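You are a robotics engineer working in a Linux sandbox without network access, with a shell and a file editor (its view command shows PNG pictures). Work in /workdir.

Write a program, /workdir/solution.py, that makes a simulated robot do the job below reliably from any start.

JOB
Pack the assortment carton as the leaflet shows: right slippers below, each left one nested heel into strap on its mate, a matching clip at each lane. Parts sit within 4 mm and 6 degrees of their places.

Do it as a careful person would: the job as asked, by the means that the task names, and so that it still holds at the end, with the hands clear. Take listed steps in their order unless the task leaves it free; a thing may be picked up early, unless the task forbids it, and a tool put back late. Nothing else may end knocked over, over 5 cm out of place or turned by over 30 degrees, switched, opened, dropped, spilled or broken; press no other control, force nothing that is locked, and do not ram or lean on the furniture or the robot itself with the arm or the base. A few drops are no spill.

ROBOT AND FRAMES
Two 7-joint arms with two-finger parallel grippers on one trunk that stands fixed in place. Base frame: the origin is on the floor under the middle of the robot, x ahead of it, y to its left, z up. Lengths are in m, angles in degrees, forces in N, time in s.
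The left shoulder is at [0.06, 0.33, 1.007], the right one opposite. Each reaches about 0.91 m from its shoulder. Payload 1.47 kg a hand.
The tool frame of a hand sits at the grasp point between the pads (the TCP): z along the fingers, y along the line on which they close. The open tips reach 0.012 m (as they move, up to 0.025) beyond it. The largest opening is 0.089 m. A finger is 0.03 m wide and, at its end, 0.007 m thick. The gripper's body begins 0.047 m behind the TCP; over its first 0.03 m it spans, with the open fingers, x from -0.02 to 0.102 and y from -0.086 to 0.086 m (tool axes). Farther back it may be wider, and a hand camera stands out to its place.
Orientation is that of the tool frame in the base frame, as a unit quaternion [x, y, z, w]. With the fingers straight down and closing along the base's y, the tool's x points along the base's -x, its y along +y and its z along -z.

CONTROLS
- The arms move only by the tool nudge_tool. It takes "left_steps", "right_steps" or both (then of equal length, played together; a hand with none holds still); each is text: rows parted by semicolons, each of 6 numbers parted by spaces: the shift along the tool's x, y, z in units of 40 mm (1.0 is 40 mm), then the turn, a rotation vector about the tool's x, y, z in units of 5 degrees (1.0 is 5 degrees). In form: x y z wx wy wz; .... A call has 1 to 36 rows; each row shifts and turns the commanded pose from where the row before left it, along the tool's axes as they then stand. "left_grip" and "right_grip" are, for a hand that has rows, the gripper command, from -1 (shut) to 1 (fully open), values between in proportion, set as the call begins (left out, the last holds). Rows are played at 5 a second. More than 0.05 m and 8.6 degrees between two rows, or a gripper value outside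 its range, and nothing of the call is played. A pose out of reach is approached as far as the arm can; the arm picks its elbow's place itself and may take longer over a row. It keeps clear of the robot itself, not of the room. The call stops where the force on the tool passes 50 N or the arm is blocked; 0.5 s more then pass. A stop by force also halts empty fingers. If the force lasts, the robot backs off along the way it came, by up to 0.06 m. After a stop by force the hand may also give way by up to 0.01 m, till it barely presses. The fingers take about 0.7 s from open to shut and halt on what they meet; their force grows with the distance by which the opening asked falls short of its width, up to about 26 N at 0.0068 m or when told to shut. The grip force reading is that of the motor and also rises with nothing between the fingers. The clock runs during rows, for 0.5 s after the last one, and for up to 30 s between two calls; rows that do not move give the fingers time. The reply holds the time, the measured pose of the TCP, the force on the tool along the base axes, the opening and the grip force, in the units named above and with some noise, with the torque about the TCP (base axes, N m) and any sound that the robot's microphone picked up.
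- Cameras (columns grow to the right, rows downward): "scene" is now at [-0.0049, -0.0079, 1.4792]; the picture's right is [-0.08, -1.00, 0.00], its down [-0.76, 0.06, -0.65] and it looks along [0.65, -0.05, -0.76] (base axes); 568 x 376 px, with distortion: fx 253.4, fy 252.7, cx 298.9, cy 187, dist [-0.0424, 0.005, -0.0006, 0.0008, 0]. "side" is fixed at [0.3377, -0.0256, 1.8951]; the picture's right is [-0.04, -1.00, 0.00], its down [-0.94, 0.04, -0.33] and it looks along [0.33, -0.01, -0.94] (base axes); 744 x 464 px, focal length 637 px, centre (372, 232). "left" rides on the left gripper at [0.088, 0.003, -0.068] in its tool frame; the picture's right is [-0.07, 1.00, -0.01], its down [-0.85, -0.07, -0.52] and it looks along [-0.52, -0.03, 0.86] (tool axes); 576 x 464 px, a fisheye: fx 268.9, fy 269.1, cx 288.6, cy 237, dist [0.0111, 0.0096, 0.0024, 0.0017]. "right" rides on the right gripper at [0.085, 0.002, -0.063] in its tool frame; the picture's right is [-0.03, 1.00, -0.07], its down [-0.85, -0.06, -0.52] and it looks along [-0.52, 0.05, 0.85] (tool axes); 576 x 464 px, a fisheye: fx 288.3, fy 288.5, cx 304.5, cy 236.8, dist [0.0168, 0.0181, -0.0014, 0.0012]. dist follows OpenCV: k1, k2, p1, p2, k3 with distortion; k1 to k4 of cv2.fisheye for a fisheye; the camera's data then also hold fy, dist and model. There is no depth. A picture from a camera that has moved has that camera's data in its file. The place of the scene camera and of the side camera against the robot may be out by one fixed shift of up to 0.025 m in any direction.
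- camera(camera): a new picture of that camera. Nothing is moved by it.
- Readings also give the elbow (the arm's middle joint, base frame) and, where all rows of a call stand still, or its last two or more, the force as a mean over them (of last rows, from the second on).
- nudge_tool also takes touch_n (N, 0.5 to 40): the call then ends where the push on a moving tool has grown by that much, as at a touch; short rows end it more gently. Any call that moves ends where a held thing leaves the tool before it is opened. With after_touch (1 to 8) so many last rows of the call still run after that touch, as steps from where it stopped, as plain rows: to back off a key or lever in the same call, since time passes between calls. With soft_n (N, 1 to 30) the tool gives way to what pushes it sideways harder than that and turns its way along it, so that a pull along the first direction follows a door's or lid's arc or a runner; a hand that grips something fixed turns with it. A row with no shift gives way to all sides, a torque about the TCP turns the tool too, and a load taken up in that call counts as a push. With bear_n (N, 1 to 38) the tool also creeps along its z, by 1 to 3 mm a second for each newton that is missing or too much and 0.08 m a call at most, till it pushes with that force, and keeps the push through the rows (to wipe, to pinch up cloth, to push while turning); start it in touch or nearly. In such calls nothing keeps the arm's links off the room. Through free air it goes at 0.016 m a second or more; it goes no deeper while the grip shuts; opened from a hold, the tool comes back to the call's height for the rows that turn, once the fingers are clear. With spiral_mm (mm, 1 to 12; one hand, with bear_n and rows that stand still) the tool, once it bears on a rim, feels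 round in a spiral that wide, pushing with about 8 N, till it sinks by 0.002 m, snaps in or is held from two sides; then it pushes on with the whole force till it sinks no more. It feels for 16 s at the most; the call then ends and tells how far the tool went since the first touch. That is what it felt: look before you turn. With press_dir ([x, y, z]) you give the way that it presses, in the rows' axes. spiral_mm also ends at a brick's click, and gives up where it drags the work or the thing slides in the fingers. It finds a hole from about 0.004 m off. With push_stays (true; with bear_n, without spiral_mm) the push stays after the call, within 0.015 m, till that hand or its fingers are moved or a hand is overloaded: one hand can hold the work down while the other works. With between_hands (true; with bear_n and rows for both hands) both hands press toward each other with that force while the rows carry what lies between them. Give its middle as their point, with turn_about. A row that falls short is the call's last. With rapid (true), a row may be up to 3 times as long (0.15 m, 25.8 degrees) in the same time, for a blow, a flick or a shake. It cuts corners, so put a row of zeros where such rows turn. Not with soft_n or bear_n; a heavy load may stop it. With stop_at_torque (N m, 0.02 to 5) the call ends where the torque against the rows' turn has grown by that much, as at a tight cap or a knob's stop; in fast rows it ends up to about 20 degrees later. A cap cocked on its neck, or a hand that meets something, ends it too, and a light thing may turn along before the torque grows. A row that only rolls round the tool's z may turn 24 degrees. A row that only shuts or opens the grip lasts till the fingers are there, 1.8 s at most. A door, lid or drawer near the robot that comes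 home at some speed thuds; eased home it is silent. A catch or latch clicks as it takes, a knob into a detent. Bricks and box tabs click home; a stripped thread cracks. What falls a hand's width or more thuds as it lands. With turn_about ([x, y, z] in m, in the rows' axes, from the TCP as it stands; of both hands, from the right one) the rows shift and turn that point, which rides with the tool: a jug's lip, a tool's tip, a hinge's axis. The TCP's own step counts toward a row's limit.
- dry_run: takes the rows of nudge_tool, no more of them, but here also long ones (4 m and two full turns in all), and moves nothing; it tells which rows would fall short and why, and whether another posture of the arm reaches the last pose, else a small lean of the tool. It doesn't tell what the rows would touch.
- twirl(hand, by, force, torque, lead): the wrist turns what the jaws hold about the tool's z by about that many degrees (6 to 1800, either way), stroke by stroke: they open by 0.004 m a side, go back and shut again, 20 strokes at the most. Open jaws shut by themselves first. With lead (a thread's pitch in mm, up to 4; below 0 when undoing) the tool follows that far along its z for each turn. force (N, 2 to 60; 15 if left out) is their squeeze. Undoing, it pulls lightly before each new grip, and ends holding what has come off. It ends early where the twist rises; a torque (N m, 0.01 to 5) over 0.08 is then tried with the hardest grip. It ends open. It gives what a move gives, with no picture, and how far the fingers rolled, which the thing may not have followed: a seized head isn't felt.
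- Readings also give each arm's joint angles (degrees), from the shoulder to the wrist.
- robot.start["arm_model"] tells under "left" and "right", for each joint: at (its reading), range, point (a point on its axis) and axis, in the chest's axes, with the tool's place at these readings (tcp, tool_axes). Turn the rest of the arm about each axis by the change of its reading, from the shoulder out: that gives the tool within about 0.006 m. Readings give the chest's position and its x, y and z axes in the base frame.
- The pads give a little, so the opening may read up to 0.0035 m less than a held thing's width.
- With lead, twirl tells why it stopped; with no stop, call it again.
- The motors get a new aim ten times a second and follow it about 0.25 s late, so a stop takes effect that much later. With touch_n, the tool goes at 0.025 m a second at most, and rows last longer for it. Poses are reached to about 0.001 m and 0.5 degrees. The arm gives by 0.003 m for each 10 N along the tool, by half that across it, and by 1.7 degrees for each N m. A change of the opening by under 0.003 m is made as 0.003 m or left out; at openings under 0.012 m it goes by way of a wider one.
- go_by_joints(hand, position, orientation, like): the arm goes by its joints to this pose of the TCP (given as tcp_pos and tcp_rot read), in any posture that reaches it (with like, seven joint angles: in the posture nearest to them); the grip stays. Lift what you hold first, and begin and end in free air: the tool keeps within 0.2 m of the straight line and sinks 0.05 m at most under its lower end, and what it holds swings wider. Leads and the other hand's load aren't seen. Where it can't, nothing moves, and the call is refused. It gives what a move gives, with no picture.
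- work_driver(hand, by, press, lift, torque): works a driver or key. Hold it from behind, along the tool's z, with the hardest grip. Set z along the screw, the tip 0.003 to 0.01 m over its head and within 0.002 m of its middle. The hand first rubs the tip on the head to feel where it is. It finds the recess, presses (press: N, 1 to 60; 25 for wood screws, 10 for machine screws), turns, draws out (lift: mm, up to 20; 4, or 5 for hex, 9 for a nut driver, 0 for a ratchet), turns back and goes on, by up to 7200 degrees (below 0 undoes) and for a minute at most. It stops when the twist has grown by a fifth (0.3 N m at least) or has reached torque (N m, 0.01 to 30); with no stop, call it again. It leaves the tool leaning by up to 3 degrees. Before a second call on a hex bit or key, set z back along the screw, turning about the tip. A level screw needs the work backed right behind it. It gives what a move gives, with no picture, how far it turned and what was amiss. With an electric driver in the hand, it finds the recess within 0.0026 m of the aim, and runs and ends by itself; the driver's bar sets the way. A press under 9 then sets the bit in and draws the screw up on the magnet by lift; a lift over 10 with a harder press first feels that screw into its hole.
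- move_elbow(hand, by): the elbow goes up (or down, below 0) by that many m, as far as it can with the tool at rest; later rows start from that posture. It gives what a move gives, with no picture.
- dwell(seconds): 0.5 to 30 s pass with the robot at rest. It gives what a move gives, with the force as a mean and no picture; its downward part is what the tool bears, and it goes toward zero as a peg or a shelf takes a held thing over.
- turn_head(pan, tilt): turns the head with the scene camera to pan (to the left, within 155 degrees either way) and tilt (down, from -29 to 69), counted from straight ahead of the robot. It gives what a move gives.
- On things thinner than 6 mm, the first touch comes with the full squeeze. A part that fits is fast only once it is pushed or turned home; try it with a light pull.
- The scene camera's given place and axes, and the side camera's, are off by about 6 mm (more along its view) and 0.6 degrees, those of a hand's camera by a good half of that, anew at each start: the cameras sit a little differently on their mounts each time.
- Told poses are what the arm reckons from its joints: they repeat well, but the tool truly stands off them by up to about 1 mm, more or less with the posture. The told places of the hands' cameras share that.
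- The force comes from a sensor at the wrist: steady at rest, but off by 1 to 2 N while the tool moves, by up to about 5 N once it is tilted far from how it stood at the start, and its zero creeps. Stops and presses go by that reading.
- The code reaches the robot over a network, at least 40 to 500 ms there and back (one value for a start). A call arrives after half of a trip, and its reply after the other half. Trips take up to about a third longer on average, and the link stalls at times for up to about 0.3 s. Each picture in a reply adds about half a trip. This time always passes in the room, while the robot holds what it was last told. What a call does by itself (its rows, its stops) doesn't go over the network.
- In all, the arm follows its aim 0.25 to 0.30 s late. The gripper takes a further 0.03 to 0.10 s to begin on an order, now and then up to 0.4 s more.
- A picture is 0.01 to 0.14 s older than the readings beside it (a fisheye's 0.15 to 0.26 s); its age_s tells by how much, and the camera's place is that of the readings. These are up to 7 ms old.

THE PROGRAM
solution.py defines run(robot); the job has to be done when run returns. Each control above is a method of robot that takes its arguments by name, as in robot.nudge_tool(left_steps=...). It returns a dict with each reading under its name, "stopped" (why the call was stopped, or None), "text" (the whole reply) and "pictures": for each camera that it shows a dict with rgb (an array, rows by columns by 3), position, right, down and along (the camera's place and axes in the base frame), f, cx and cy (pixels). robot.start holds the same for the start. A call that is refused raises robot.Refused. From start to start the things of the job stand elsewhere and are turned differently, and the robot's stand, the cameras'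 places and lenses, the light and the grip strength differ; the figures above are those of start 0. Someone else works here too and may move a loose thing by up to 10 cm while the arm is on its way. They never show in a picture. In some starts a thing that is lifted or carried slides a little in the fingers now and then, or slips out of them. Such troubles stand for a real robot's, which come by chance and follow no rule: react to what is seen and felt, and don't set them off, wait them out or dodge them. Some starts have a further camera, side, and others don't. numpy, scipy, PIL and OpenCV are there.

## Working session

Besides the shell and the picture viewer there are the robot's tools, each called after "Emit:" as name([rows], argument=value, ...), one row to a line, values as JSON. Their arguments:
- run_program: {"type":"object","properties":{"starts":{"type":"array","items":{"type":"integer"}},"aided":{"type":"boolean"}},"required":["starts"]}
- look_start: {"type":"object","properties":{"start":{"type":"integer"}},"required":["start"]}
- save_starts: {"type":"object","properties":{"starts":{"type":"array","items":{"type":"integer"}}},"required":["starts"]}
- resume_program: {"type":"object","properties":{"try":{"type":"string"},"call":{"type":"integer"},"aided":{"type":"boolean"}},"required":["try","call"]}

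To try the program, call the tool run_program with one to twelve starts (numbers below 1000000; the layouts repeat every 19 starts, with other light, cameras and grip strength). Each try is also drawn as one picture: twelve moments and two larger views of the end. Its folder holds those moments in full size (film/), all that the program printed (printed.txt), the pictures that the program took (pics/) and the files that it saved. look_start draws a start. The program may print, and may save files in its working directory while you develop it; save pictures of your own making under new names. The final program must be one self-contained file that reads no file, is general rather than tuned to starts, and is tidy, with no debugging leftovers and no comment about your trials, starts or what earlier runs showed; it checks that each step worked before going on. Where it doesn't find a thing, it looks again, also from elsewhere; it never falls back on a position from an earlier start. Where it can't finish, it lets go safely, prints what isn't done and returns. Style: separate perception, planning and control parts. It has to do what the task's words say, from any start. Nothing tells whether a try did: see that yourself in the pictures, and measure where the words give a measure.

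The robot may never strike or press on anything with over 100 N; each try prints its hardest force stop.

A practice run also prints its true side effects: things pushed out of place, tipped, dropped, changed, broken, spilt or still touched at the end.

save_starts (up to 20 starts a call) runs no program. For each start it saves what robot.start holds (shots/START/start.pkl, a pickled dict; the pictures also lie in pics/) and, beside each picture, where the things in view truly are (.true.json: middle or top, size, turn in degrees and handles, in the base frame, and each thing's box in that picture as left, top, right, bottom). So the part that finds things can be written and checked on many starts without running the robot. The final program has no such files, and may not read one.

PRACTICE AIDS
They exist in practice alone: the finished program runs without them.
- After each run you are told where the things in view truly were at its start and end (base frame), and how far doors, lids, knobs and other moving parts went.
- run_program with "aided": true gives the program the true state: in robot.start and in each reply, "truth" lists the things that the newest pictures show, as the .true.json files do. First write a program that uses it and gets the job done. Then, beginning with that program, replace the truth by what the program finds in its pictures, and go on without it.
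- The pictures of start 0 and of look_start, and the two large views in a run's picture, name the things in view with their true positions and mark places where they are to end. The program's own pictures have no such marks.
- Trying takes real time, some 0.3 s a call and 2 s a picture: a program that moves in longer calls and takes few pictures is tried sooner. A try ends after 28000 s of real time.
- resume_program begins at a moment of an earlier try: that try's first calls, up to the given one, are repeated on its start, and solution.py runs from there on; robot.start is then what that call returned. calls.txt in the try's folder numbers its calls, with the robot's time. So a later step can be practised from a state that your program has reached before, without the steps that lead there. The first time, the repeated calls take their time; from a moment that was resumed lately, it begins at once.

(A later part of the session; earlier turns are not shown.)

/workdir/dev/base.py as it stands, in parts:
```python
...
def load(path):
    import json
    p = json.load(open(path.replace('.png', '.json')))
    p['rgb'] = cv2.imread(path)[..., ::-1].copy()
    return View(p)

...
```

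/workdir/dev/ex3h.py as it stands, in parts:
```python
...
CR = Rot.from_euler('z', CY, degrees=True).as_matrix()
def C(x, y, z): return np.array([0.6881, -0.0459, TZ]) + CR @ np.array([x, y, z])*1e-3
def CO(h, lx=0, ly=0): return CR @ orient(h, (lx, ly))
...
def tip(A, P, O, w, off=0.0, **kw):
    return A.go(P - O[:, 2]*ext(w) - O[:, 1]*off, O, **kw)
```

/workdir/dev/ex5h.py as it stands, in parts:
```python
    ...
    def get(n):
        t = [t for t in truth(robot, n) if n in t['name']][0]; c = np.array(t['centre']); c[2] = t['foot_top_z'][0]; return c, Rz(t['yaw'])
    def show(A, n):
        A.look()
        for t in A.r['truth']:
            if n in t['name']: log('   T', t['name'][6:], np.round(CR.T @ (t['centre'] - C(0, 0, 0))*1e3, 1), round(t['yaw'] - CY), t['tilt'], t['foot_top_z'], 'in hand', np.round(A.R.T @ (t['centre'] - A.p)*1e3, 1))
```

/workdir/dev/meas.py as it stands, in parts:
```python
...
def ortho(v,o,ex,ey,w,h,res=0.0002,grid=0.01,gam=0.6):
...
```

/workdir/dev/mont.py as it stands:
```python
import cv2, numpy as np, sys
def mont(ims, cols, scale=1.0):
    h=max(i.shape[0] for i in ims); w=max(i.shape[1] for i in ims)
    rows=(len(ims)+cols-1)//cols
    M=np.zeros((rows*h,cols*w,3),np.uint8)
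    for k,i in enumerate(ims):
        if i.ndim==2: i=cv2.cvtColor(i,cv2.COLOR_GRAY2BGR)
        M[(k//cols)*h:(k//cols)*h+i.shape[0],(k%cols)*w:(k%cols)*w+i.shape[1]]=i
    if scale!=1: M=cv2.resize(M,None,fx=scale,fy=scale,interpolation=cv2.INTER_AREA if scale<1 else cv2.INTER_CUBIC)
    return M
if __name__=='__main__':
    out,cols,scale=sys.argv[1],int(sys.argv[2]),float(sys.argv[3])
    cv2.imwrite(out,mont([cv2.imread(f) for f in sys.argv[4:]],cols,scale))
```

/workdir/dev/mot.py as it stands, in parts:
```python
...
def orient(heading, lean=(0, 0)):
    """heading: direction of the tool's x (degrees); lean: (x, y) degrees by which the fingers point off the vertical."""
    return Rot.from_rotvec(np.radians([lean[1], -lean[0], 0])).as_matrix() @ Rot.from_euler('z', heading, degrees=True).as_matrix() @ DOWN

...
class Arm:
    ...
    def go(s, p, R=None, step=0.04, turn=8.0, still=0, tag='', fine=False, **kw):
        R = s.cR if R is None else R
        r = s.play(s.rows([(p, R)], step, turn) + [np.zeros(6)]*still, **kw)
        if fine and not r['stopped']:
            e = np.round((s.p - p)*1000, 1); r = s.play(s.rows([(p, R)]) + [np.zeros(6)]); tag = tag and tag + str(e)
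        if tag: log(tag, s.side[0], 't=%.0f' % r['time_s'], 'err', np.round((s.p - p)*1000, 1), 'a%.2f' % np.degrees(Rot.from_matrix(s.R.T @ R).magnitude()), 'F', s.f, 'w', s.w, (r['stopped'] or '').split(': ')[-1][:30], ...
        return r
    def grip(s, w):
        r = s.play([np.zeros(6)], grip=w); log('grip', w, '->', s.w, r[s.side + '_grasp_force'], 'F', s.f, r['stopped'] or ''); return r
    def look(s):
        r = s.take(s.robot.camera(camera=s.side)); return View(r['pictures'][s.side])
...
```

```bash
cd /workdir && cat dev/ex3h.py dev/ex3.py dev/ex5h.py dev/ex5.py lg
```

```text
Z = np.array([0, 0, 1.0]); TZ = 0.736; CY = -1.39
CR = Rot.from_euler('z', CY, degrees=True).as_matrix()
def C(x, y, z): return np.array([0.6881, -0.0459, TZ]) + CR @ np.array([x, y, z])*1e-3
def CO(h, lx=0, ly=0): return CR @ orient(h, (lx, ly))
def truth(robot, key=None):
    T = robot.camera(camera='side')['truth']
    for t in T:
        if key and key in t['name']: log('   T', t['name'], np.round(CR.T @ (t['centre'] - C(0, 0, 0))*1e3, 1), t['yaw'] - CY, t['tilt'], t['foot_top_z'])
    return T
def tip(A, P, O, w, off=0.0, **kw):
    return A.go(P - O[:, 2]*ext(w) - O[:, 1]*off, O, **kw)

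def run(robot):
    np.set_printoptions(suppress=True, linewidth=200)
    L, R = Arm(robot, 'left'), Arm(robot, 'right')
    T = truth(robot)
    L.go((0.45, 0.4, 1.0), orient(0, (0, 0)), still=2)
    R.go((0.5, -0.3, 1.0), orient(0, (0, 0)), still=2)
    tip(R, C(-30, 0, 120), CO(0), 0, grip=0.0, still=2); tip(R, C(-30, 0, 12), CO(0), 0, still=2)
    r = tip(R, C(-30, 0, -5), CO(0), 0, touch_n=3, step=0.001, tag='floor')
    tip(R, C(-30, 0, 130), CO(0), 0)
    for t, yaw, x in zip([t for t in T if 'piece' in t['name']], (-90, 90), (20, -60)):
        c = np.array(t['centre']); O = orient(t['yaw'])
        tip(R, c + Z*0.1, O, 0.015, grip=0.025, still=2, fine=True, tag='above'); R.look()
        tip(R, c + Z*0.0, O, 0.015, touch_n=6); R.grip(0)
        tip(R, c + Z*0.1, O, 0.015, still=3, tag='lifted'); R.look()
        tip(R, C(x, 0, 120), CO(yaw - 22), 0.015, still=2); R.look()
        tip(R, C(x, 0, 40), CO(yaw - 22), 0.015, touch_n=6)
        for dy in (8, 5, 3, 0): tip(R, C(x, 0, 33), CO(yaw - dy), 0.015, turn=2, still=2, tag='turned')
        if yaw > 0: x = -111; tip(R, C(x, 0, 33), CO(yaw), 0.015, touch_n=6, tag='slide')
        tip(R, C(x, 0, 22), CO(yaw), 0.015, touch_n=4, step=0.002, tag='down')
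        R.grip(0.022); R.go(R.cp + Z*0.07); truth(robot, 'piece')
        if yaw < 0:
            O = CO(90, 30); tip(R, C(x - 30, 0, 100), O, 0, grip=0); tip(R, C(x - 30, 0, 9.5), O, 0, touch_n=4)
            for xx in (30, 120):
                tip(R, C(xx, 0, 9.5), O, 0, touch_n=5, tag='push'); truth(robot, 'piece')
            R.look(); R.go(R.cp - CR[:, 0]*0.01); R.go(R.cp + Z*0.12 - CR[:, 0]*0.1)
        else:
            O = CO(0); tip(R, C(x + 32, 0, 100), O, 0.07, grip=0.07); tip(R, C(x + 32, 0, 6), O, 0.07, touch_n=4)
            tip(R, C(-112, 0, 6), O, 0.07, touch_n=5, step=0.002, tag='pull'); log(CR.T @ (R.p - C(0, 0, 0)))
            R.go(R.cp + CR[:, 0]*0.01); R.go(R.cp + Z*0.12)
    R.go((0.45, -0.4, 1.0), orient(0, (0, 0)), still=2); truth(robot, 'piece')
    for t, y in zip([t for t in T if 'divider' in t['name']], (-73.3, 0, 73.3)):
        c = np.array(t['centre']); O = Rot.from_euler('z', t['yaw'] - 180, degrees=True).as_matrix() @ orient(0, (25, 0))
        tip(L, c + Z*0.08, O, 0.003, grip=0.016, still=2, fine=True); L.look()
        tip(L, c + Z*0.008, O, 0.003, touch_n=6); L.grip(0)
        tip(L, c + Z*0.04, O, 0.003, step=0.005, still=3, tag='lifted'); tip(L, c + Z*0.1, O, 0.003)
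        tip(L, C(0, y, 130), CO(0, 25), 0.003, still=2)
        tip(L, C(0, y, 95), CO(0, 25), 0.003, still=2, fine=True, tag='over'); L.look()
        tip(L, C(0, y, 36), CO(0, 25), 0.003, touch_n=8, step=0.003, tag='insert')
        L.grip(0.016); L.go(L.cp + Z*0.07)
    L.go((0.45, 0.4, 1.0), orient(0, (0, 0)), still=2); truth(robot, 'd ')
    R.go((0.66, -0.04, 0.95), orient(0, (31, 0)), grip=0.089, still=2); R.look()

def Rz(a): return Rot.from_euler('z', a, degrees=True).as_matrix()
def run(robot):
    np.set_printoptions(suppress=True, linewidth=200)
    L, R = Arm(robot, 'left'), Arm(robot, 'right')
    def get(n):
        t = [t for t in truth(robot, n) if n in t['name']][0]; c = np.array(t['centre']); c[2] = t['foot_top_z'][0]; return c, Rz(t['yaw'])
    def show(A, n):
        A.look()
        for t in A.r['truth']:
            if n in t['name']: log('   T', t['name'][6:], np.round(CR.T @ (t['centre'] - C(0, 0, 0))*1e3, 1), round(t['yaw'] - CY), t['tilt'], t['foot_top_z'], 'in hand', np.round(A.R.T @ (t['centre'] - A.p)*1e3, 1))
    R.go((0.55, -0.3, 0.95), orient(0)); L.go((0.55, 0.3, 0.95), orient(0))
    def T(A, n):
        A.look(); t = [t for t in A.r['truth'] if n in t['name']][0]; return t
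    A, n = L, 'green left'; home = np.array([0.665, 0.34, TZ]); tip(A, home + Z*0.1, orient(0), 0.05)
    for pitch, z in ((0, 15.5), (10, 15.5), (20, 15.5), (0, 19), (-5, 19)):
        for w in (0.0495, 0.048, 0.046, 0.043):
            t = T(A, n); c = np.array(t['centre']); c[2] = TZ; Y = Rz(t['yaw'])
            if t['tilt'] > 10: log('fell'); return
            l = np.array([0, 31.5 - 10*np.sin(np.radians(pitch)), z + 30*np.sin(np.radians(pitch))])*1e-3
            O = Y @ orient(0, (0, -pitch)); P = c + Y @ l
            tip(A, P + Z*0.05, O, w, grip=0.064); tip(A, P, O, w, touch_n=3); dz = (A.p - P + O[:, 2]*ext(w))[2]*1e3
            r = A.play([np.zeros(6)]*4, grip=w); g = r[A.side + '_grasp_force']; f = A.f[2]; w1 = A.w
            ref = A.R.T @ (c + Z*0.023 - A.p)
            tip(A, P + Z*0.012, O, w, step=0.004, still=20); O2 = orient(0, (0, -pitch)); P2 = home + l
            if A.r[A.side + '_grasp_force'] > 0.2:
                tip(A, P2 + Z*0.06, O2, w); tip(A, P2 + [0, 0.1, 0.02], O2, w); tip(A, P2 + Z*0.012, O2, w, still=10)
            g2 = A.r[A.side + '_grasp_force']; t = T(A, n)
            log('pitch', pitch, 'z', z, 'dz %.1f' % dz, 'w', w, w1, 'g', g, g2, 'fz', f, 'shift', np.round((A.R.T @ (t['centre'] - A.p) - ref)*1e3, 1), 'yaw', t['yaw'], 'tilt', t['tilt'])
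            A.go(A.cp - Z*0.012, touch_n=2, step=0.003); A.play([np.zeros(6)], grip=0.064); A.go(A.cp + Z*0.07)
#!/bin/bash
d=$(ls -d /workdir/runs/*_start${1:-*} | tail -1); cut -c1-${2:-170} $d/log.txt | sed 's/  */ /g'
```

View /workdir/start0/pics/000_side.png

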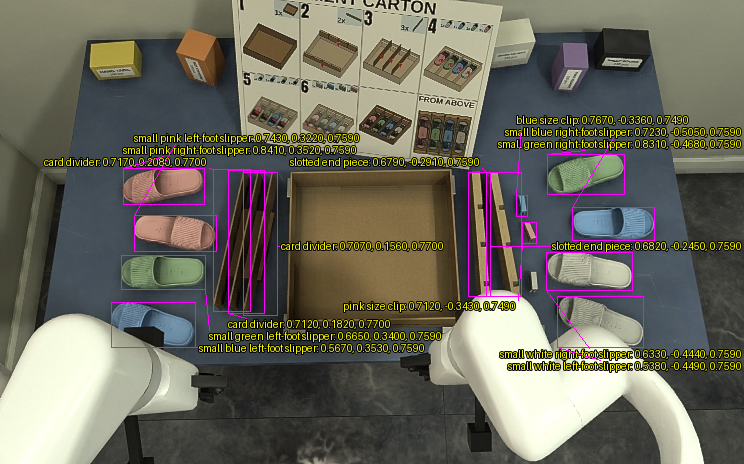

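```bash
cd /workdir && ls -la v runs/003_start0/pics runs/004_start0/pics | head -120; cat dev/ex4.py; cat dev/cart0.py dev/meas.py dev/ba.py
```

```text
runs/003_start0/pics:
total 8612
drwxr-xr-x 2 agent agent   4096 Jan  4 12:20 .
drwxr-xr-x 4 agent agent   4096 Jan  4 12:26 ..
-rw-r--r-- 1 agent agent    274 Jan  1  1970 000_left.json
-rw-r--r-- 1 agent agent 382940 Jan  1  1970 000_left.png
-rw-r--r-- 1 agent agent    274 Jan  1  1970 000_right.json
-rw-r--r-- 1 agent agent 352783 Jan  1  1970 000_right.png
-rw-r--r-- 1 agent agent    278 Jan  1  1970 000_scene.json
-rw-r--r-- 1 agent agent 285664 Jan  1  1970 000_scene.png
-rw-r--r-- 1 agent agent    198 Jan  1  1970 000_side.json
-rw-r--r-- 1 agent agent 475879 Jan  1  1970 000_side.png
-rw-r--r-- 1 agent agent    277 Jan  1  1970 005_right.json
-rw-r--r-- 1 agent agent 347687 Jan  1  1970 005_right.png
-rw-r--r-- 1 agent agent    278 Jan  1  1970 008_right.json
-rw-r--r-- 1 agent agent 334058 Jan  1  1970 008_right.png
-rw-r--r-- 1 agent agent    277 Jan  1  1970 011_right.json
-rw-r--r-- 1 agent agent 346022 Jan  1  1970 011_right.png
-rw-r--r-- 1 agent agent    279 Jan  1  1970 013_right.json
-rw-r--r-- 1 agent agent 309674 Jan  1  1970 013_right.png
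-rw-r--r-- 1 agent agent    278 Jan  1  1970 016_right.json
-rw-r--r-- 1 agent agent 351758 Jan  1  1970 016_right.png
-rw-r--r-- 1 agent agent    278 Jan  1  1970 018_right.json
-rw-r--r-- 1 agent agent 370887 Jan  1  1970 018_right.png
-rw-r--r-- 1 agent agent    278 Jan  1  1970 020_right.json
-rw-r--r-- 1 agent agent 370660 Jan  1  1970 020_right.png
-rw-r--r-- 1 agent agent    275 Jan  1  1970 023_right.json
-rw-r--r-- 1 agent agent 363045 Jan  1  1970 023_right.png
-rw-r--r-- 1 agent agent    276 Jan  1  1970 025_right.json
-rw-r--r-- 1 agent agent 348356 Jan  1  1970 025_right.png
-rw-r--r-- 1 agent agent    279 Jan  1  1970 028_right.json
-rw-r--r-- 1 agent agent 359329 Jan  1  1970 028_right.png
-rw-r--r-- 1 agent agent    280 Jan  1  1970 030_right.json
-rw-r--r-- 1 agent agent 350314 Jan  1  1970 030_right.png
-rw-r--r-- 1 agent agent    275 Jan  1  1970 035_left.json
-rw-r--r-- 1 agent agent 374734 Jan  1  1970 035_left.png
-rw-r--r-- 1 agent agent    277 Jan  1  1970 037_left.json
-rw-r--r-- 1 agent agent 374109 Jan  1  1970 037_left.png
-rw-r--r-- 1 agent agent    276 Jan  1  1970 040_left.json
-rw-r--r-- 1 agent agent 378334 Jan  1  1970 040_left.png
-rw-r--r-- 1 agent agent    276 Jan  1  1970 042_left.json
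-rw-r--r-- 1 agent agent 373270 Jan  1  1970 042_left.png
-rw-r--r-- 1 agent agent    275 Jan  1  1970 046_left.json
-rw-r--r-- 1 agent agent 360832 Jan  1  1970 046_left.png
-rw-r--r-- 1 agent agent    275 Jan  1  1970 048_left.json
-rw-r--r-- 1 agent agent 353436 Jan  1  1970 048_left.png
-rw-r--r-- 1 agent agent    276 Jan  1  1970 051_left.json
-rw-r--r-- 1 agent agent 348803 Jan  1  1970 051_left.png
-rw-r--r-- 1 agent agent    275 Jan  1  1970 053_left.json
-rw-r--r-- 1 agent agent 375981 Jan  1  1970 053_left.png
-rw-r--r-- 1 agent agent    275 Jan  1  1970 056_left.json
-rw-r--r-- 1 agent agent 369339 Jan  1  1970 056_left.png

runs/004_start0/pics:
total 9564
drwxr-xr-x 2 agent agent   4096 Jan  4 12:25 .
drwxr-xr-x 4 agent agent   4096 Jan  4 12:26 ..
-rw-r--r-- 1 agent agent    274 Jan  1  1970 000_left.json
-rw-r--r-- 1 agent agent 382940 Jan  1  1970 000_left.png
-rw-r--r-- 1 agent agent    274 Jan  1  1970 000_right.json
-rw-r--r-- 1 agent agent 352783 Jan  1  1970 000_right.png
-rw-r--r-- 1 agent agent    278 Jan  1  1970 000_scene.json
-rw-r--r-- 1 agent agent 285664 Jan  1  1970 000_scene.png
-rw-r--r-- 1 agent agent    198 Jan  1  1970 000_side.json
-rw-r--r-- 1 agent agent 475879 Jan  1  1970 000_side.png
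-rw-r--r-- 1 agent agent    275 Jan  1  1970 008_left.json
-rw-r--r-- 1 agent agent 382433 Jan  1  1970 008_left.png
-rw-r--r-- 1 agent agent    275 Jan  1  1970 011_left.json
-rw-r--r-- 1 agent agent 385354 Jan  1  1970 011_left.png
-rw-r--r-- 1 agent agent    272 Jan  1  1970 012_right.json
-rw-r--r-- 1 agent agent 326725 Jan  1  1970 012_right.png
-rw-r--r-- 1 agent agent    275 Jan  1  1970 016_left.json
-rw-r--r-- 1 agent agent 381779 Jan  1  1970 016_left.png
-rw-r--r-- 1 agent agent    273 Jan  1  1970 017_right.json
-rw-r--r-- 1 agent agent 329209 Jan  1  1970 017_right.png
-rw-r--r-- 1 agent agent    275 Jan  1  1970 021_left.json
-rw-r--r-- 1 agent agent 382179 Jan  1  1970 021_left.png
-rw-r--r-- 1 agent agent    273 Jan  1  1970 022_right.json
-rw-r--r-- 1 agent agent 324856 Jan  1  1970 022_right.png
-rw-r--r-- 1 agent agent    275 Jan  1  1970 025_left.json
-rw-r--r-- 1 agent agent 382519 Jan  1  1970 025_left.png
-rw-r--r-- 1 agent agent    271 Jan  1  1970 026_right.json
-rw-r--r-- 1 agent agent 321934 Jan  1  1970 026_right.png
-rw-r--r-- 1 agent agent    275 Jan  1  1970 030_left.json
-rw-r--r-- 1 agent agent 381763 Jan  1  1970 030_left.png
-rw-r--r-- 1 agent agent    272 Jan  1  1970 031_right.json
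-rw-r--r-- 1 agent agent 325277 Jan  1  1970 031_right.png
-rw-r--r-- 1 agent agent    275 Jan  1  1970 034_left.json
-rw-r--r-- 1 agent agent 379313 Jan  1  1970 034_left.png
-rw-r--r-- 1 agent agent    279 Jan  1  1970 041_right.json
-rw-r--r-- 1 agent agent 350143 Jan  1  1970 041_right.png
-rw-r--r-- 1 agent agent    280 Jan  1  1970 043_right.json
-rw-r--r-- 1 agent agent 350849 Jan  1  1970 043_right.png
-rw-r--r-- 1 agent agent    278 Jan  1  1970 046_right.json
-rw-r--r-- 1 agent agent 348527 Jan  1  1970 046_right.png
-rw-r--r-- 1 agent agent    278 Jan  1  1970 048_right.json
-rw-r--r-- 1 agent agent 354700 Jan  1  1970 048_right.png
-rw-r--r-- 1 agent agent    276 Jan  1  1970 051_right.json
-rw-r--r-- 1 agent agent 351242 Jan  1  1970 051_right.png
-rw-r--r-- 1 agent agent    279 Jan  1  1970 055_right.json
-rw-r--r-- 1 agent agent 351108 Jan  1  1970 055_right.png
-rw-r--r-- 1 agent agent    276 Jan  1  1970 058_right.json
-rw-r--r-- 1 agent agent 347036 Jan  1  1970 058_right.png
-rw-r--r-- 1 agent agent    275 Jan  1  1970 061_right.json
-rw-r--r-- 1 agent agent 346770 Jan  1  1970 061_right.png
-rw-r--r-- 1 agent agent    273 Jan  1  1970 063_right.json
-rw-r--r-- 1 agent agent 350537 Jan  1  1970 063_right.png
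-rw-r--r-- 1 agent agent    275 Jan  1  1970 067_right.json
-rw-r--r-- 1 agent agent 344691 Jan  1  1970 067_right.png
-rw-r--r-- 1 agent agent    277 Jan  1  1970 070_right.json
-rw-r--r-- 1 agent agent 317636 Jan  1  1970 070_right.png

v:
total 2924
drwxr-xr-x 2 agent agent    4096 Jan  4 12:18 .
drwxr-xr-x 8 agent agent    4096 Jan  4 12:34 ..
-rw-r--r-- 1 agent agent 1044467 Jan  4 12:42 a.png
-rw-r--r-- 1 agent agent 1937808 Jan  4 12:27 b.png

def Rz(a): return Rot.from_euler('z', a, degrees=True).as_matrix()
def run(robot):
    np.set_printoptions(suppress=True, linewidth=200)
    L, R = Arm(robot, 'left'), Arm(robot, 'right')
    def get(n):
        t = [t for t in truth(robot, n) if n in t['name']][0]; c = np.array(t['centre']); c[2] = t['foot_top_z'][0]; return c, Rz(t['yaw'])
    def show(A, n):
        A.look()
        for t in A.r['truth']:
            if n in t['name']: log('   T', t['name'][6:], np.round(CR.T @ (t['centre'] - C(0, 0, 0))*1e3, 1), round(t['yaw'] - CY), t['tilt'], t['foot_top_z'], 'in hand', np.round(A.R.T @ (t['centre'] - A.p)*1e3, 1))
    def pick(A, c, Y, h, lean=(0, 0), p=(0, 31.5, 18)):
        P = c + Y @ np.array(p)*1e-3; O = Y @ orient(h, lean)
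        tip(A, P + Z*0.08, O, 0.054, grip=0.072); tip(A, P, O, 0.054, touch_n=5, tag='at'); A.grip(0); show(A, 'white')
        tip(A, P + Z*0.09, O, 0.054, step=0.02, still=2, tag='lifted')
    R.go((0.45, -0.2, 1.0), orient(0)); wr = get('white right'); wl = get('white left'); gr = get('green right'); pc = get('pink size'); bc = get('blue size')
    pick(R, *wr, 0); show(R, 'white right')
    tip(R, C(0, -110, 112), CO(-90), 0.054, still=2); show(R, 'white right')
    tip(R, C(0, -110, 15), CO(-90), 0.054, touch_n=3, step=0.004, tag='down'); show(R, 'white right')
    R.grip(0.066); show(R, 'white right')
    tip(R, C(30, -110, 28), CO(-90), 0.054, touch_n=4, tag='cagepush'); show(R, 'white right')
    R.go(R.cp + Z*0.08); O = CO(-90, 30)
    tip(R, C(-25, -110, 110), O, 0, grip=0); tip(R, C(-25, -110, 36), O, 0, touch_n=3, tag='pusher'); tip(R, C(30, -110, 36), O, 0, touch_n=4, tag='push'); show(R, 'white right')
    tip(R, C(20, -110, 36), O, 0); tip(R, C(0, -110, 130), O, 0)
    pick(R, *wl, 0); show(R, 'white left')
    tip(R, C(-73, -110, 112), CO(90), 0.054, still=2); show(R, 'white left')
    tip(R, C(-73, -110, 30), CO(90), 0.054, touch_n=3, step=0.004, tag='down'); show(R, 'white')
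    R.go(R.cp + Z*0.002); R.go(R.cp + CR[:, 0]*0.01, touch_n=3, step=0.002, tag='slide'); show(R, 'white')
    R.go(R.cp - Z*0.008, touch_n=2, step=0.002, tag='down'); R.grip(0.066); show(R, 'white')
    R.go(R.cp + Z*0.09, still=4); show(R, 'white')
    for (c, Y), y, n in ((pc, 110, 'pink size'), (bc, -36.7, 'blue size')):
        O = Y @ orient(0, (0, 0))
        tip(R, c + Z*0.09, O, 0.01, grip=0.022); R.look(); tip(R, c + Z*0.01, O, 0.01, touch_n=4, tag='clip'); R.grip(0); tip(R, c + Z*0.11, O, 0.01); show(R, n)
        tip(R, C(-138.4, y, 110), CO(90), 0.01); tip(R, C(-138.4, y, 85), CO(90), 0.01, still=2); show(R, n)
        for f in (4, 10, 25): tip(R, C(-138.4, y, 52), CO(90), 0.01, touch_n=f, step=0.002, tag='press'); show(R, n)
        R.grip(0.022); R.go(R.cp + Z*0.06); show(R, n)
    c, Y = gr; O = Y @ orient(90, (45, 0)); P = c + Y @ np.array([0, -0.025, 0.017])
    tip(R, P + Z*0.08, O, 0, grip=0); tip(R, P - Z*0.008, O, 0, touch_n=3, step=0.003, tag='footbed')
    R.go(R.cp - Z*0.001 , tag='press'); R.go(R.cp - Y[:, 0]*0.025, step=0.005, tag='drag'); R.go(R.cp + Z*0.08); show(R, 'green right')
    R.go((0.45, -0.2, 1.0), orient(0)); gr = get('green right')
    pick(R, *gr, 0, (40, 0), (-8, 31.5, 27)); show(R, 'green right')
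    R.go((0.66, -0.04, 0.95), orient(0, (31, 0)), still=2); show(R, 'green right')
from ba import *
from mont import mont
def profiles(v,P,T,reach):
    p=v.project(P); t=v.project(P+T*1e-3)-p; n=np.stack([t[:,1],-t[:,0]],1); n/=np.linalg.norm(n,axis=1,keepdims=True)
    d=np.arange(-reach-.5,reach+.51,.5); q=(p[:,None]+d[None,:,None]*n[:,None]).astype(np.float32)
    c=cv2.remap(v.img,q[...,0],q[...,1],cv2.INTER_CUBIC)
    g=np.linalg.norm(c[:,2:]-c[:,:-2],axis=2)
    ok=(p[:,0]>8)&(p[:,0]<568)&(p[:,1]>8)&(p[:,1]<400)&(c.max(2).min(1)>25)
    return p,n,d[1:-1],g,ok
def rim(x):
    a,b=x[4]/2,x[5]/2; u=np.linspace(-.97,.97,50); o=np.ones_like(u)
    P=np.concatenate([np.c_[a*o,b*u],np.c_[-a*o,b*u],np.c_[a*u,b*o],np.c_[a*u,-b*o]]); T=np.repeat([[0,1,0],[0,-1,0],[-1,0,0],[1,0,0]],50,0)
    R=Rot.from_euler('z',x[3],degrees=True).as_matrix()
    return (np.c_[P,0*P[:,0]]@R.T+x[:3])*1e-3,T@R.T
for run,x0 in (('runs/004_start0',[700,-40,802,-2,286,298]),('runs/004_start2',[700,-110,808,-5,294,306])):
    d=np.load(run+'/d_right.npy'); V=[load(f) for f in sorted(glob.glob(run+'/pics/*_right.png'))[-6:]]
    for v in V: v.img=cv2.GaussianBlur(v.rgb.astype(np.float32),(0,0),.6)
    # coarse from the brown mask
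    v=corrected(V[0],d); a=v.rgb.astype(int); x=np.array(x0,float); best=-1
    B=cv2.GaussianBlur(((a[...,0]-a[...,2])>5).astype(np.float32),(0,0),1.5)
    for dx in range(-30,31,2):
      for dy in range(-30,31,2):
        for yw in range(-6,7):
            y=np.array(x0,float)+[dx,dy,0,yw,0,0]; s=0
            for k,sg in((-5,1),(5,-1)):
                p=v.project(rim(y+[0,0,0,0,k,k])[0][::3]).astype(int).clip(0,[575,463]); s+=sg*B[p[:,1],p[:,0]].sum()
            if s>best: best,x=s,y
    x=np.r_[x,d[:3]*1e3,np.degrees(d[3:])]
    for free in (6,12):
      for reach in (6,4,3,2,2):
        obs=[]; P,T=rim(x)
        for v in V:
            p,n,dd,g,ok=profiles(corrected(v,np.r_[x[6:9]*1e-3,np.radians(x[9:])]),P,T,reach)
            q=(p[:,None]+np.r_[dd[0]-.5,dd,dd[-1]+.5][None,:,None]*n[:,None]).astype(np.float32); c=cv2.remap(v.img,q[...,0],q[...,1],cv2.INTER_CUBIC); c=c[...,0]-c[...,2]; g=abs(c[:,2:]-c[:,:-2])
            w=(g/(g.max(1,keepdims=True)+1e-9))**6+1e-9; obs.append(((p+n*((w*dd).sum(1)/w.sum(1))[:,None]),n,ok&(g.max(1)>10)))
        def res(y):
            y=np.r_[y,x[free:]]; P,_=rim(y)
            return np.concatenate([((corrected(v,np.r_[y[6:9]*1e-3,np.radians(y[9:])]).project(P)-q)*n).sum(1)[ok] for v,(q,n,ok) in zip(V,obs)])
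        r=least_squares(res,x[:free],loss='cauchy',f_scale=.5); x[:free]=r.x
      print(run,np.round(x,2),len(r.fun),np.median(abs(r.fun)))
from ba import *
from mont import mont
def ortho(v,o,ex,ey,w,h,res=0.0002,grid=0.01,gam=0.6):
    U,W=np.meshgrid(np.arange(-w/2,w/2,res),np.arange(-h/2,h/2,res))
    P=np.array(o)+U[...,None]*np.array(ex)+W[...,None]*np.array(ey)
    px=v.project(P).astype(np.float32)
    im=cv2.remap(v.rgb[...,::-1],px[...,0],px[...,1],cv2.INTER_CUBIC); im=(255*(im/255.)**gam).astype(np.uint8)
    if grid:
        for u in np.arange(-20,21)*grid:
            for t in np.arange(-20,21)*grid:
                cv2.circle(im,(int(round((u+w/2)/res)),int(round((t+h/2)/res))),1,(0,0,255) if u and t else (0,255,255),-1)
    return im
if __name__=='__main__':
    P='runs/004_start0/pics/'; dl=np.load('runs/003_start0/d_left.npy')
    ims=[ortho(corrected(load(P+n+'_left.png'),dl),(0.4185,-0.0195+yy,0.9493+.03),(1,0,0),(0,0,-1),.13,.12,0.0002) for n,yy in [('008',0),('016',0.0),('030',0.01)]]
    ims.append(ortho(corrected(load(P+'034_left.png'),dl),(0.4195,-0.0195+.005,0.9498+.03),(1,0,0),(0,0,-1),.13,.12,0.0002))
    P='runs/004_start2/pics/'; d=np.load('runs/004_start2/d_right.npy')
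    R=Rot.from_euler('z',-6,degrees=True).as_matrix(); c=np.array([0.669,-0.353,0.7868])
    a=ortho(corrected(load(P+'078_right.png'),d),c+R@[-.11,0,0],R[:,0],-R[:,1],.13*.75,.045,0.00015)
    b=ortho(corrected(load(P+'080_right.png'),d),c+R@[-.11,-.008,-.02],R[:,0],(0,0,-1),.13*.75,.045,0.00015)
    ims.append(np.vstack([a,b]))
    R=Rot.from_euler('z',-20,degrees=True).as_matrix(); c=np.array([0.567,-0.396,0.7495])
    ims.append(ortho(corrected(load(P+'091_right.png'),d),c+R@[-.0165,0,0],-R[:,1],(0,0,-1),.13*.35,.12*.35,0.00007,0.005))
    cv2.imwrite('v/a.png',mont(ims,3))
    P='runs/004_start0/pics/'; o,ex,ey=np.load('dev/leaf0.npy')
    ims=[ortho(load(P+n+'_right.png'),o+.162*ex+.082*ey,ex,ey,.112,.108,0.00012,0,0.8) for n in ['043','048']]
    cv2.imwrite('v/b.png',mont(ims,2))
import sys; sys.path.insert(0,'/workdir/dev')
from base import *
import glob, copy
from scipy.optimize import least_squares
def corrected(v,d):
    w=copy.copy(v); w.pos=v.pos+v.R.T@d[:3]; w.R=Rot.from_rotvec(d[3:6]).as_matrix().T@v.R; return w
def matches(V):
    sift=cv2.SIFT_create(1500,contrastThreshold=0.015,enable_precise_upscale=True); F=[]
    for v in V:
        g=cv2.cvtColor(v.rgb,cv2.COLOR_RGB2GRAY); m=np.zeros_like(g); cv2.circle(m,(288,232),280,255,-1); m[400:]=0
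        k,d=sift.detectAndCompute(g,m); F.append((np.array([p.pt for p in k]),d))
    M=[]; bf=cv2.BFMatcher()
    for i in range(len(V)):
        for j in range(i):
            b=V[j].pos-V[i].pos
            if np.linalg.norm(b)<0.02: continue
            mm=[m for m,n in bf.knnMatch(F[i][1],F[j][1],k=2) if m.distance<0.75*n.distance]
            if len(mm)<5: continue
            a=F[i][0][[m.queryIdx for m in mm]]; c=F[j][0][[m.trainIdx for m in mm]]
            ok=np.linalg.norm(a-c,axis=1)>3; a,c=a[ok],c[ok]
            e=epi(V[i],V[j],a,c); ok=abs(e)<10
            if ok.sum()>=4: M.append((i,j,a[ok],c[ok]))
    return M
def epi(u,v,a,c):
    r,s=u.rays(a),v.rays(c); b=v.pos-u.pos
    n1,n2=np.cross(b,r),np.cross(b,s)
    return 280*(n1*s).sum(1)/np.sqrt((n1**2).sum(1)+(n2**2).sum(1))
def solve(V,M,extra=False):
    def res(x):
        W=[corrected(v,np.r_[x[:3]*1e-3,np.radians(x[3:6])]) for v in V]
        if extra:
            for w in W: w.fx*=1+x[6]/100; w.fy*=1+x[6]/100; w.cx+=x[7]; w.cy+=x[8]
        return np.concatenate([epi(W[i],W[j],a,c) for i,j,a,c in M])
    x=np.zeros(9 if extra else 6)
    for fs in (2,0.7,0.3):
        r=least_squares(res,x,loss='cauchy',f_scale=fs,diff_step=None,max_nfev=15); x=r.x
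    e=res(x); print('n',len(e),'med',np.median(abs(e)),'before',np.median(abs(res(x*0))),np.round(x,2))
    return np.r_[x[:3]*1e-3,np.radians(x[3:6])]
if __name__=='__main__':
    run,side=sys.argv[1:3]
    V=[load(f) for f in sorted(glob.glob(f'{run}/pics/*_{side}.png'))]
    M=matches(V); d=solve(V,M); solve(V,M,True); np.save(f'{run}/d_{side}.npy',d)
```

```bash
cd /workdir && cat > /tmp/a.py <<'E'
import sys; sys.path.insert(0,'/workdir/dev')
from meas import *
P='runs/004_start0/pics/'; o,ex,ey=np.load('dev/leaf0.npy'); print(o,ex,ey)
a=ortho(load(P+'041_right.png'),o,ex,ey,.46,.34,0.0004,0,0.8)
b=ortho(load(P+'043_right.png'),o+.162*ex+.082*ey,ex,ey,.112,.108,0.00016,0,0.8)
H=a.shape[0]; c=np.zeros((H,b.shape[1],3),np.uint8); c[:b.shape[0]]=b
cv2.imwrite('v/a.png',np.hstack([a,c]))
E
python /tmp/a.py; cat shots/0/pics/000_side.true.json | head -c 1500
```

```text
[ 0.96618672 -0.0389198   0.8703137 ] [-0.18060384 -0.98354518  0.00459636] [-0.46656226  0.08155684 -0.88072024]
{"time_s": 0.0, "things": [{"name": "slotted end piece", "centre": [0.682, -0.245, 0.759], "size": [0.29, 0.015, 0.046], "yaw": -1.0, "tilt": 0, "foot_top_z": [0.736, 0.782], "box": [468, 172, 490, 296]}, {"name": "slotted end piece", "centre": [0.679, -0.291, 0.759], "size": [0.29, 0.015, 0.046], "yaw": 3.0, "tilt": 0, "foot_top_z": [0.736, 0.782], "box": [486, 172, 521, 296]}, {"name": "card divider", "centre": [0.717, 0.208, 0.77], "size": [0.26, 0.003, 0.057], "yaw": 170.0, "tilt": 0, "foot_top_z": [0.741, 0.798], "box": [213, 169, 250, 311]}, {"name": "card divider", "centre": [0.712, 0.182, 0.77], "size": [0.26, 0.003, 0.057], "yaw": 170.0, "tilt": 0, "foot_top_z": [0.741, 0.798], "box": [228, 170, 264, 313]}, {"name": "card divider", "centre": [0.707, 0.156, 0.77], "size": [0.26, 0.003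, 0.057], "yaw": 170.0, "tilt": 0, "foot_top_z": [0.741, 0.798], "box": [243, 172, 277, 315]}, {"name": "small pink right-foot slipper", "centre": [0.841, 0.352, 0.759], "size": [0.061, 0.154, 0.046], "yaw": 7.0, "tilt": 0, "foot_top_z": [0.736, 0.782], "box": [123, 168, 204, 204]}, {"name": "small pink left-foot slipper", "centre": [0.743, 0.322, 0.759], "size": [0.061, 0.154, 0.046], "yaw": 169.0, "tilt": 0, "foot_top_z": [0.736, 0.782], "box": [134, 215, 216, 251]}, {"name": "pink size clip", "centre": [0.712, -0.343, 0.749], "size": [0.032, 0.01, 0.025], "yaw": 15.0, "tilt": 0, "foot_top_z": [0.736, 0.761], "box": [522, 222, 536, 243]}, {"name": "small green right-foot slipper", "cent
```

View /workdir/v/a.png

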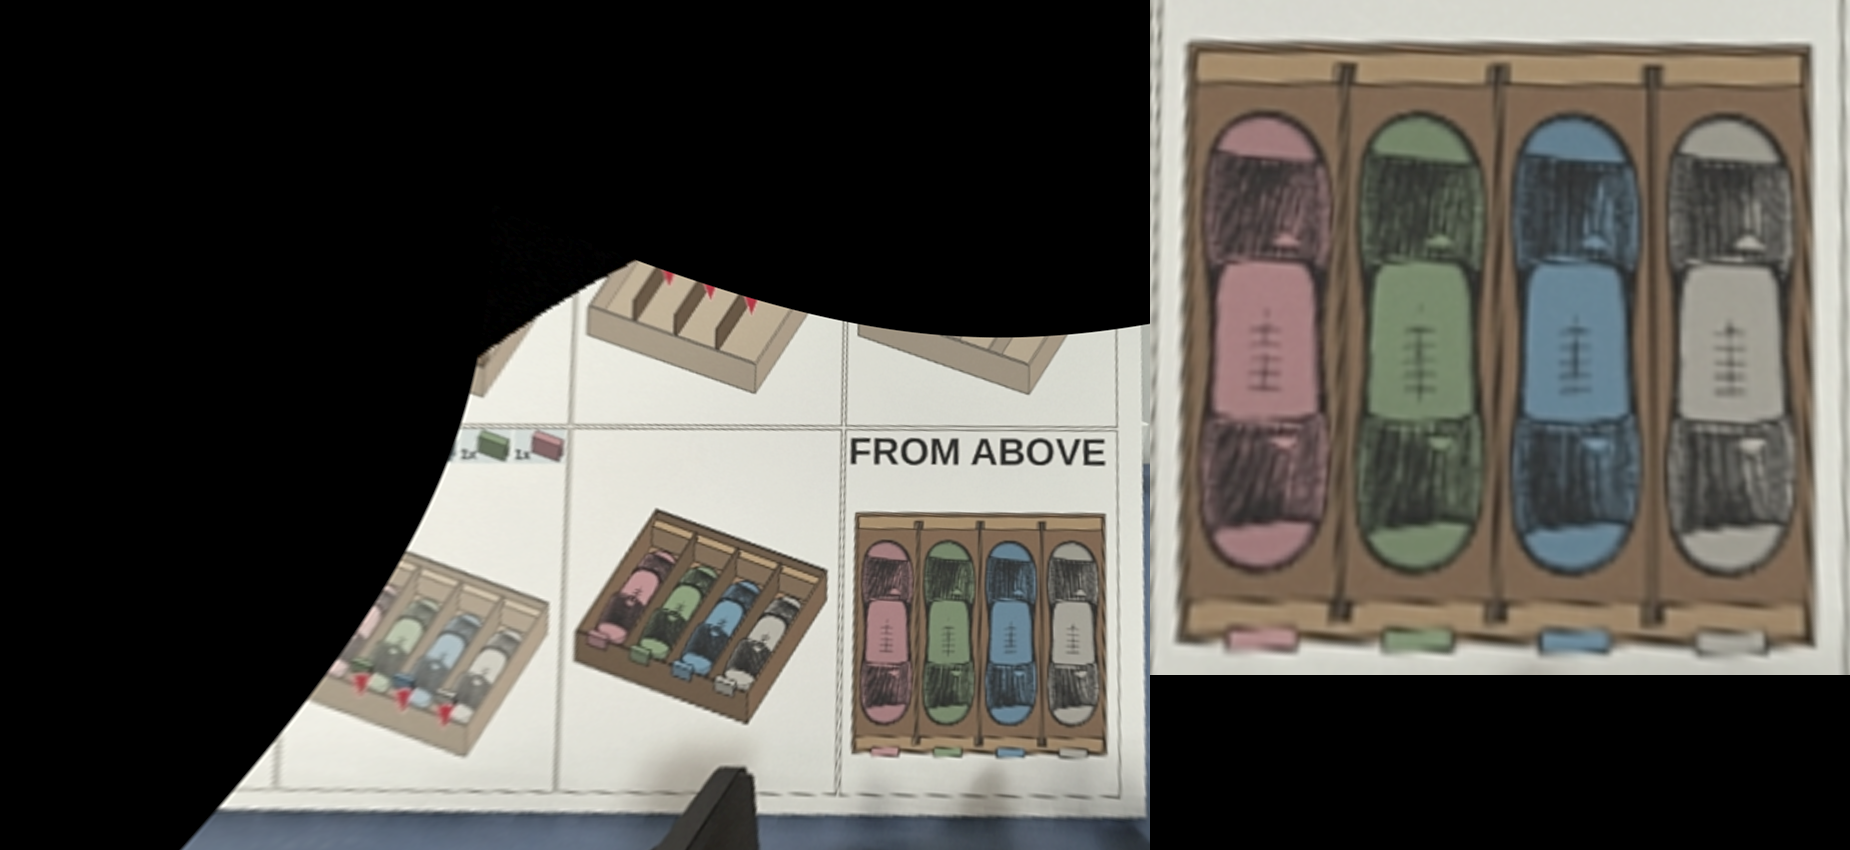

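```bash
cd /workdir && cat > dev/ex6.py <<'E'
    def T(A, n):
        A.look(); t = [t for t in A.r['truth'] if n in t['name']][0]; return t
    def pick(A, n, h):
        c, Y = get(n); P = c + Y @ np.array([0, 31.5, 16.5])*1e-3; O = Y @ orient(h)
        tip(A, P + Z*0.1, O, 0.048, grip=0.064); tip(A, P, O, 0.048, touch_n=3); A.grip(0.048)
        tip(A, P + Z*0.09, O, 0.048, step=0.02, still=2, tag='lifted')
    R.go((0.45, -0.2, 1.0), orient(0)); L.go((0.45, 0.2, 1.0), orient(0))
    A, y = R, -110
    pick(A, 'white right', 0)
    tip(A, C(0, y, 100), CO(-90), 0.048, still=2); show(A, 'white right')
    tip(A, C(0, y, 20.5), CO(-90), 0.048, touch_n=2, step=0.004, tag='down'); show(A, 'white right')
    A.grip(0.064); show(A, 'white right')
    A.go(A.cp + Z*0.08); O = CO(0, 25)
    tip(A, C(-50, y, 100), O, 0.02, grip=0.02); tip(A, C(-50, y, 33), O, 0.02, touch_n=3, tag='pusher')
    for x in (-25, 0, 15, 25):
        tip(A, C(x, y, 33), O, 0.02, touch_n=4, tag='push %d' % x); show(A, 'white right')
    t = T(A, 'white right'); e = (CR.T @ (t['centre'] - C(0, 0, 0)))[0]*1e3
    tip(A, C(25 + 31 - e, y, 33), O, 0.02, touch_n=4, tag='push'); show(A, 'white right')
    tip(A, C(10, y, 33), O, 0.02); tip(A, C(0, y, 130), O, 0.02); show(A, 'white right')
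    R.go((0.45, -0.2, 1.0), orient(0))
    pick(A, 'white left', 0)
    tip(A, C(-78, y, 125), CO(90), 0.048, still=2); show(A, 'white left')
    tip(A, C(-80, y, 125), CO(90, -10), 0.048, still=2)
    tip(A, C(-80, y, 60), CO(90, -10), 0.048, touch_n=3, step=0.004, tag='down'); show(A, 'white')
    tip(A, C(-66, y, 58), CO(90, -10), 0.048, touch_n=3, step=0.004, tag='in'); show(A, 'white')
    tip(A, C(-62.5, y, 41), CO(90, 0), 0.048, touch_n=3, step=0.003, tag='level'); show(A, 'white')
    for z in (38, 36, 34):
        tip(A, C(-62.5, y, z), CO(90, 0), 0.048, still=3, tag='z'); show(A, 'white')
    A.grip(0.064); show(A, 'white')
    A.go(A.cp + Z*0.09, step=0.01, still=4); show(A, 'white')
    robot.dwell(seconds=20); show(A, 'white')
    for h, l, x in ((0, 0, 0), (0, 31, -30), (0, 55, -90)):
        R.go(C(x, y, 130), CO(h, l), grip=0.089, still=2); show(A, 'white')
E
cat dev/base.py dev/mot.py dev/ex3h.py dev/ex5h.py dev/ex6.py > solution.py; python - <<'E'
import pickle
s=pickle.load(open('shots/0/start.pkl','rb')); import pprint; pprint.pprint(s['arm_model'],width=200,compact=True)
E
```

```text
{'left': {'at': [71.56, -28.64, -39.8, 115.77, -17.91, 87.16, -143.71],
          'axis': [[0.0, 0.0, -1.0], [0.9487, 0.3162, 0.0], [0.1516, -0.4547, -0.8777], [0.5513, 0.7759, -0.3068], [-0.8048, 0.5915, 0.0499], [0.5922, 0.8058, 0.0003], [0.0, -0.0004, 1.0]],
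          'point': [[0.06, 0.33, 0.0], [0.06, 0.33, 0.0], [0.0156, 0.4632, 0.2572], [0.0587, 0.4403, 0.2765], [0.3514, 0.2547, 0.3331], [0.3514, 0.2547, 0.3331], [0.4126, 0.2097, 0.236]],
          'range': [[-175.0, 175.0], [-116.0, 118.0], [-175.0, 175.0], [-3.0, 181.0], [-175.0, 175.0], [-95.0, 178.0], [-175.0, 175.0]],
          'slides': [False, False, False, False, False, False, False],
          'tcp': [0.4126, 0.2098, 0.0862],
          'tool_axes': [[-1.0, 0.0004, 0.0], [0.0004, 1.0, 0.0004], [0.0, 0.0004, -1.0]]},
 'right': {'at': [66.35, -15.94, -37.16, 121.16, -10.08, 72.03, -146.56],
           'axis': [[0.0, 0.0, 1.0], [-0.916, 0.4012, 0.0], [-0.1102, -0.2516, 0.9615], [-0.497, 0.8517, 0.1659], [0.7936, 0.5235, -0.3102], [-0.5508, 0.8347, -0.0004], [-0.0012, -0.0013, -1.0]],
           'point': [[0.06, -0.33, 0.0], [0.06, -0.33, 0.0], [0.0277, -0.4037, 0.2817], [0.0729, -0.3796, 0.2932], [0.3719, -0.1985, 0.2595], [0.3719, -0.1985, 0.2595], [0.4352, -0.1568, 0.1624]],
           'range': [[-175.0, 175.0], [-116.0, 118.0], [-175.0, 175.0], [-3.0, 181.0], [-175.0, 175.0], [-95.0, 178.0], [-175.0, 175.0]],
           'slides': [False, False, False, False, False, False, False],
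           'tcp': [0.435, -0.157, 0.0126],
           'tool_axes': [[-1.0, 0.0003, 0.0012], [0.0003, 1.0, -0.0013], [-0.0012, -0.0013, -1.0]]}}
```

Emit:
resume_program(try="runs/007_start0", call=106, aided=true)

```text
start 0: the program ran to its end; ended at 371 s after 64 calls; force stops 0; side effects: none; picture: runs/011_start0/film.png
truly, at the start (base frame, m): slotted end piece middle [0.682, -0.245, 0.759], turned -1.0 degrees; slotted end piece middle [0.679, -0.291, 0.759], turned 3.0 degrees; card divider middle [0.717, 0.208, 0.77], turned 170.0 degrees; card divider middle [0.712, 0.182, 0.77], turned 170.0 degrees; card divider middle [0.707, 0.156, 0.77], turned 170.0 degrees; small pink right-foot slipper middle [0.841, 0.352, 0.759], turned 7.0 degrees; small pink left-foot slipper middle [0.743, 0.322, 0.759], turned 169.0 degrees; pink size clip middle [0.712, -0.343, 0.749], turned 15.0 degrees; small green right-foot slipper middle [0.831, -0.468, 0.759], turned 14.0 degrees; small green left-foot slipper middle [0.665, 0.34, 0.759], turned -1.0 degrees; green size clip middle [0.519, -0.34, 0.749], turned -4.0 degrees; small blue right-foot slipper middle [0.723, -0.505, 0.759], turned 178.0 degrees; small blue left-foot slipper middle [0.567, 0.353, 0.759], turned -17.0 degrees; blue size clip middle [0.767, -0.336, 0.749], turned 2.0 degrees; small white right-foot slipper middle [0.633, -0.444, 0.759], turned -12.0 degrees; small white left-foot slipper middle [0.538, -0.449, 0.759], turned -23.0 degrees
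truly, at the end (base frame, m): slotted end piece middle [0.818, -0.05, 0.763], turned -91.0 degrees; slotted end piece middle [0.559, -0.043, 0.763], turned 89.0 degrees; card divider middle [0.688, -0.119, 0.769], turned 178.0 degrees; card divider middle [0.689, -0.047, 0.769], turned 179.0 degrees; card divider middle [0.69, 0.026, 0.769], turned 178.0 degrees; small pink right-foot slipper middle [0.841, 0.352, 0.759], turned 7.0 degrees; small pink left-foot slipper middle [0.743, 0.322, 0.759], turned 169.0 degrees; pink size clip middle [0.712, -0.343, 0.749], turned 15.0 degrees; small green right-foot slipper middle [0.831, -0.468, 0.759], turned 14.0 degrees; small green left-foot slipper middle [0.665, 0.34, 0.759], turned -1.0 degrees; green size clip middle [0.519, -0.34, 0.749], turned -4.0 degrees; small blue right-foot slipper middle [0.723, -0.505, 0.759], turned 178.0 degrees; small blue left-foot slipper middle [0.567, 0.353, 0.759], turned -17.0 degrees; blue size clip middle [0.767, -0.336, 0.749], turned 2.0 degrees; small white right-foot slipper middle [0.719, -0.159, 0.763], turned -91.0 degrees; small white left-foot slipper middle [0.656, -0.153, 0.78], turned 85.0 degrees
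```

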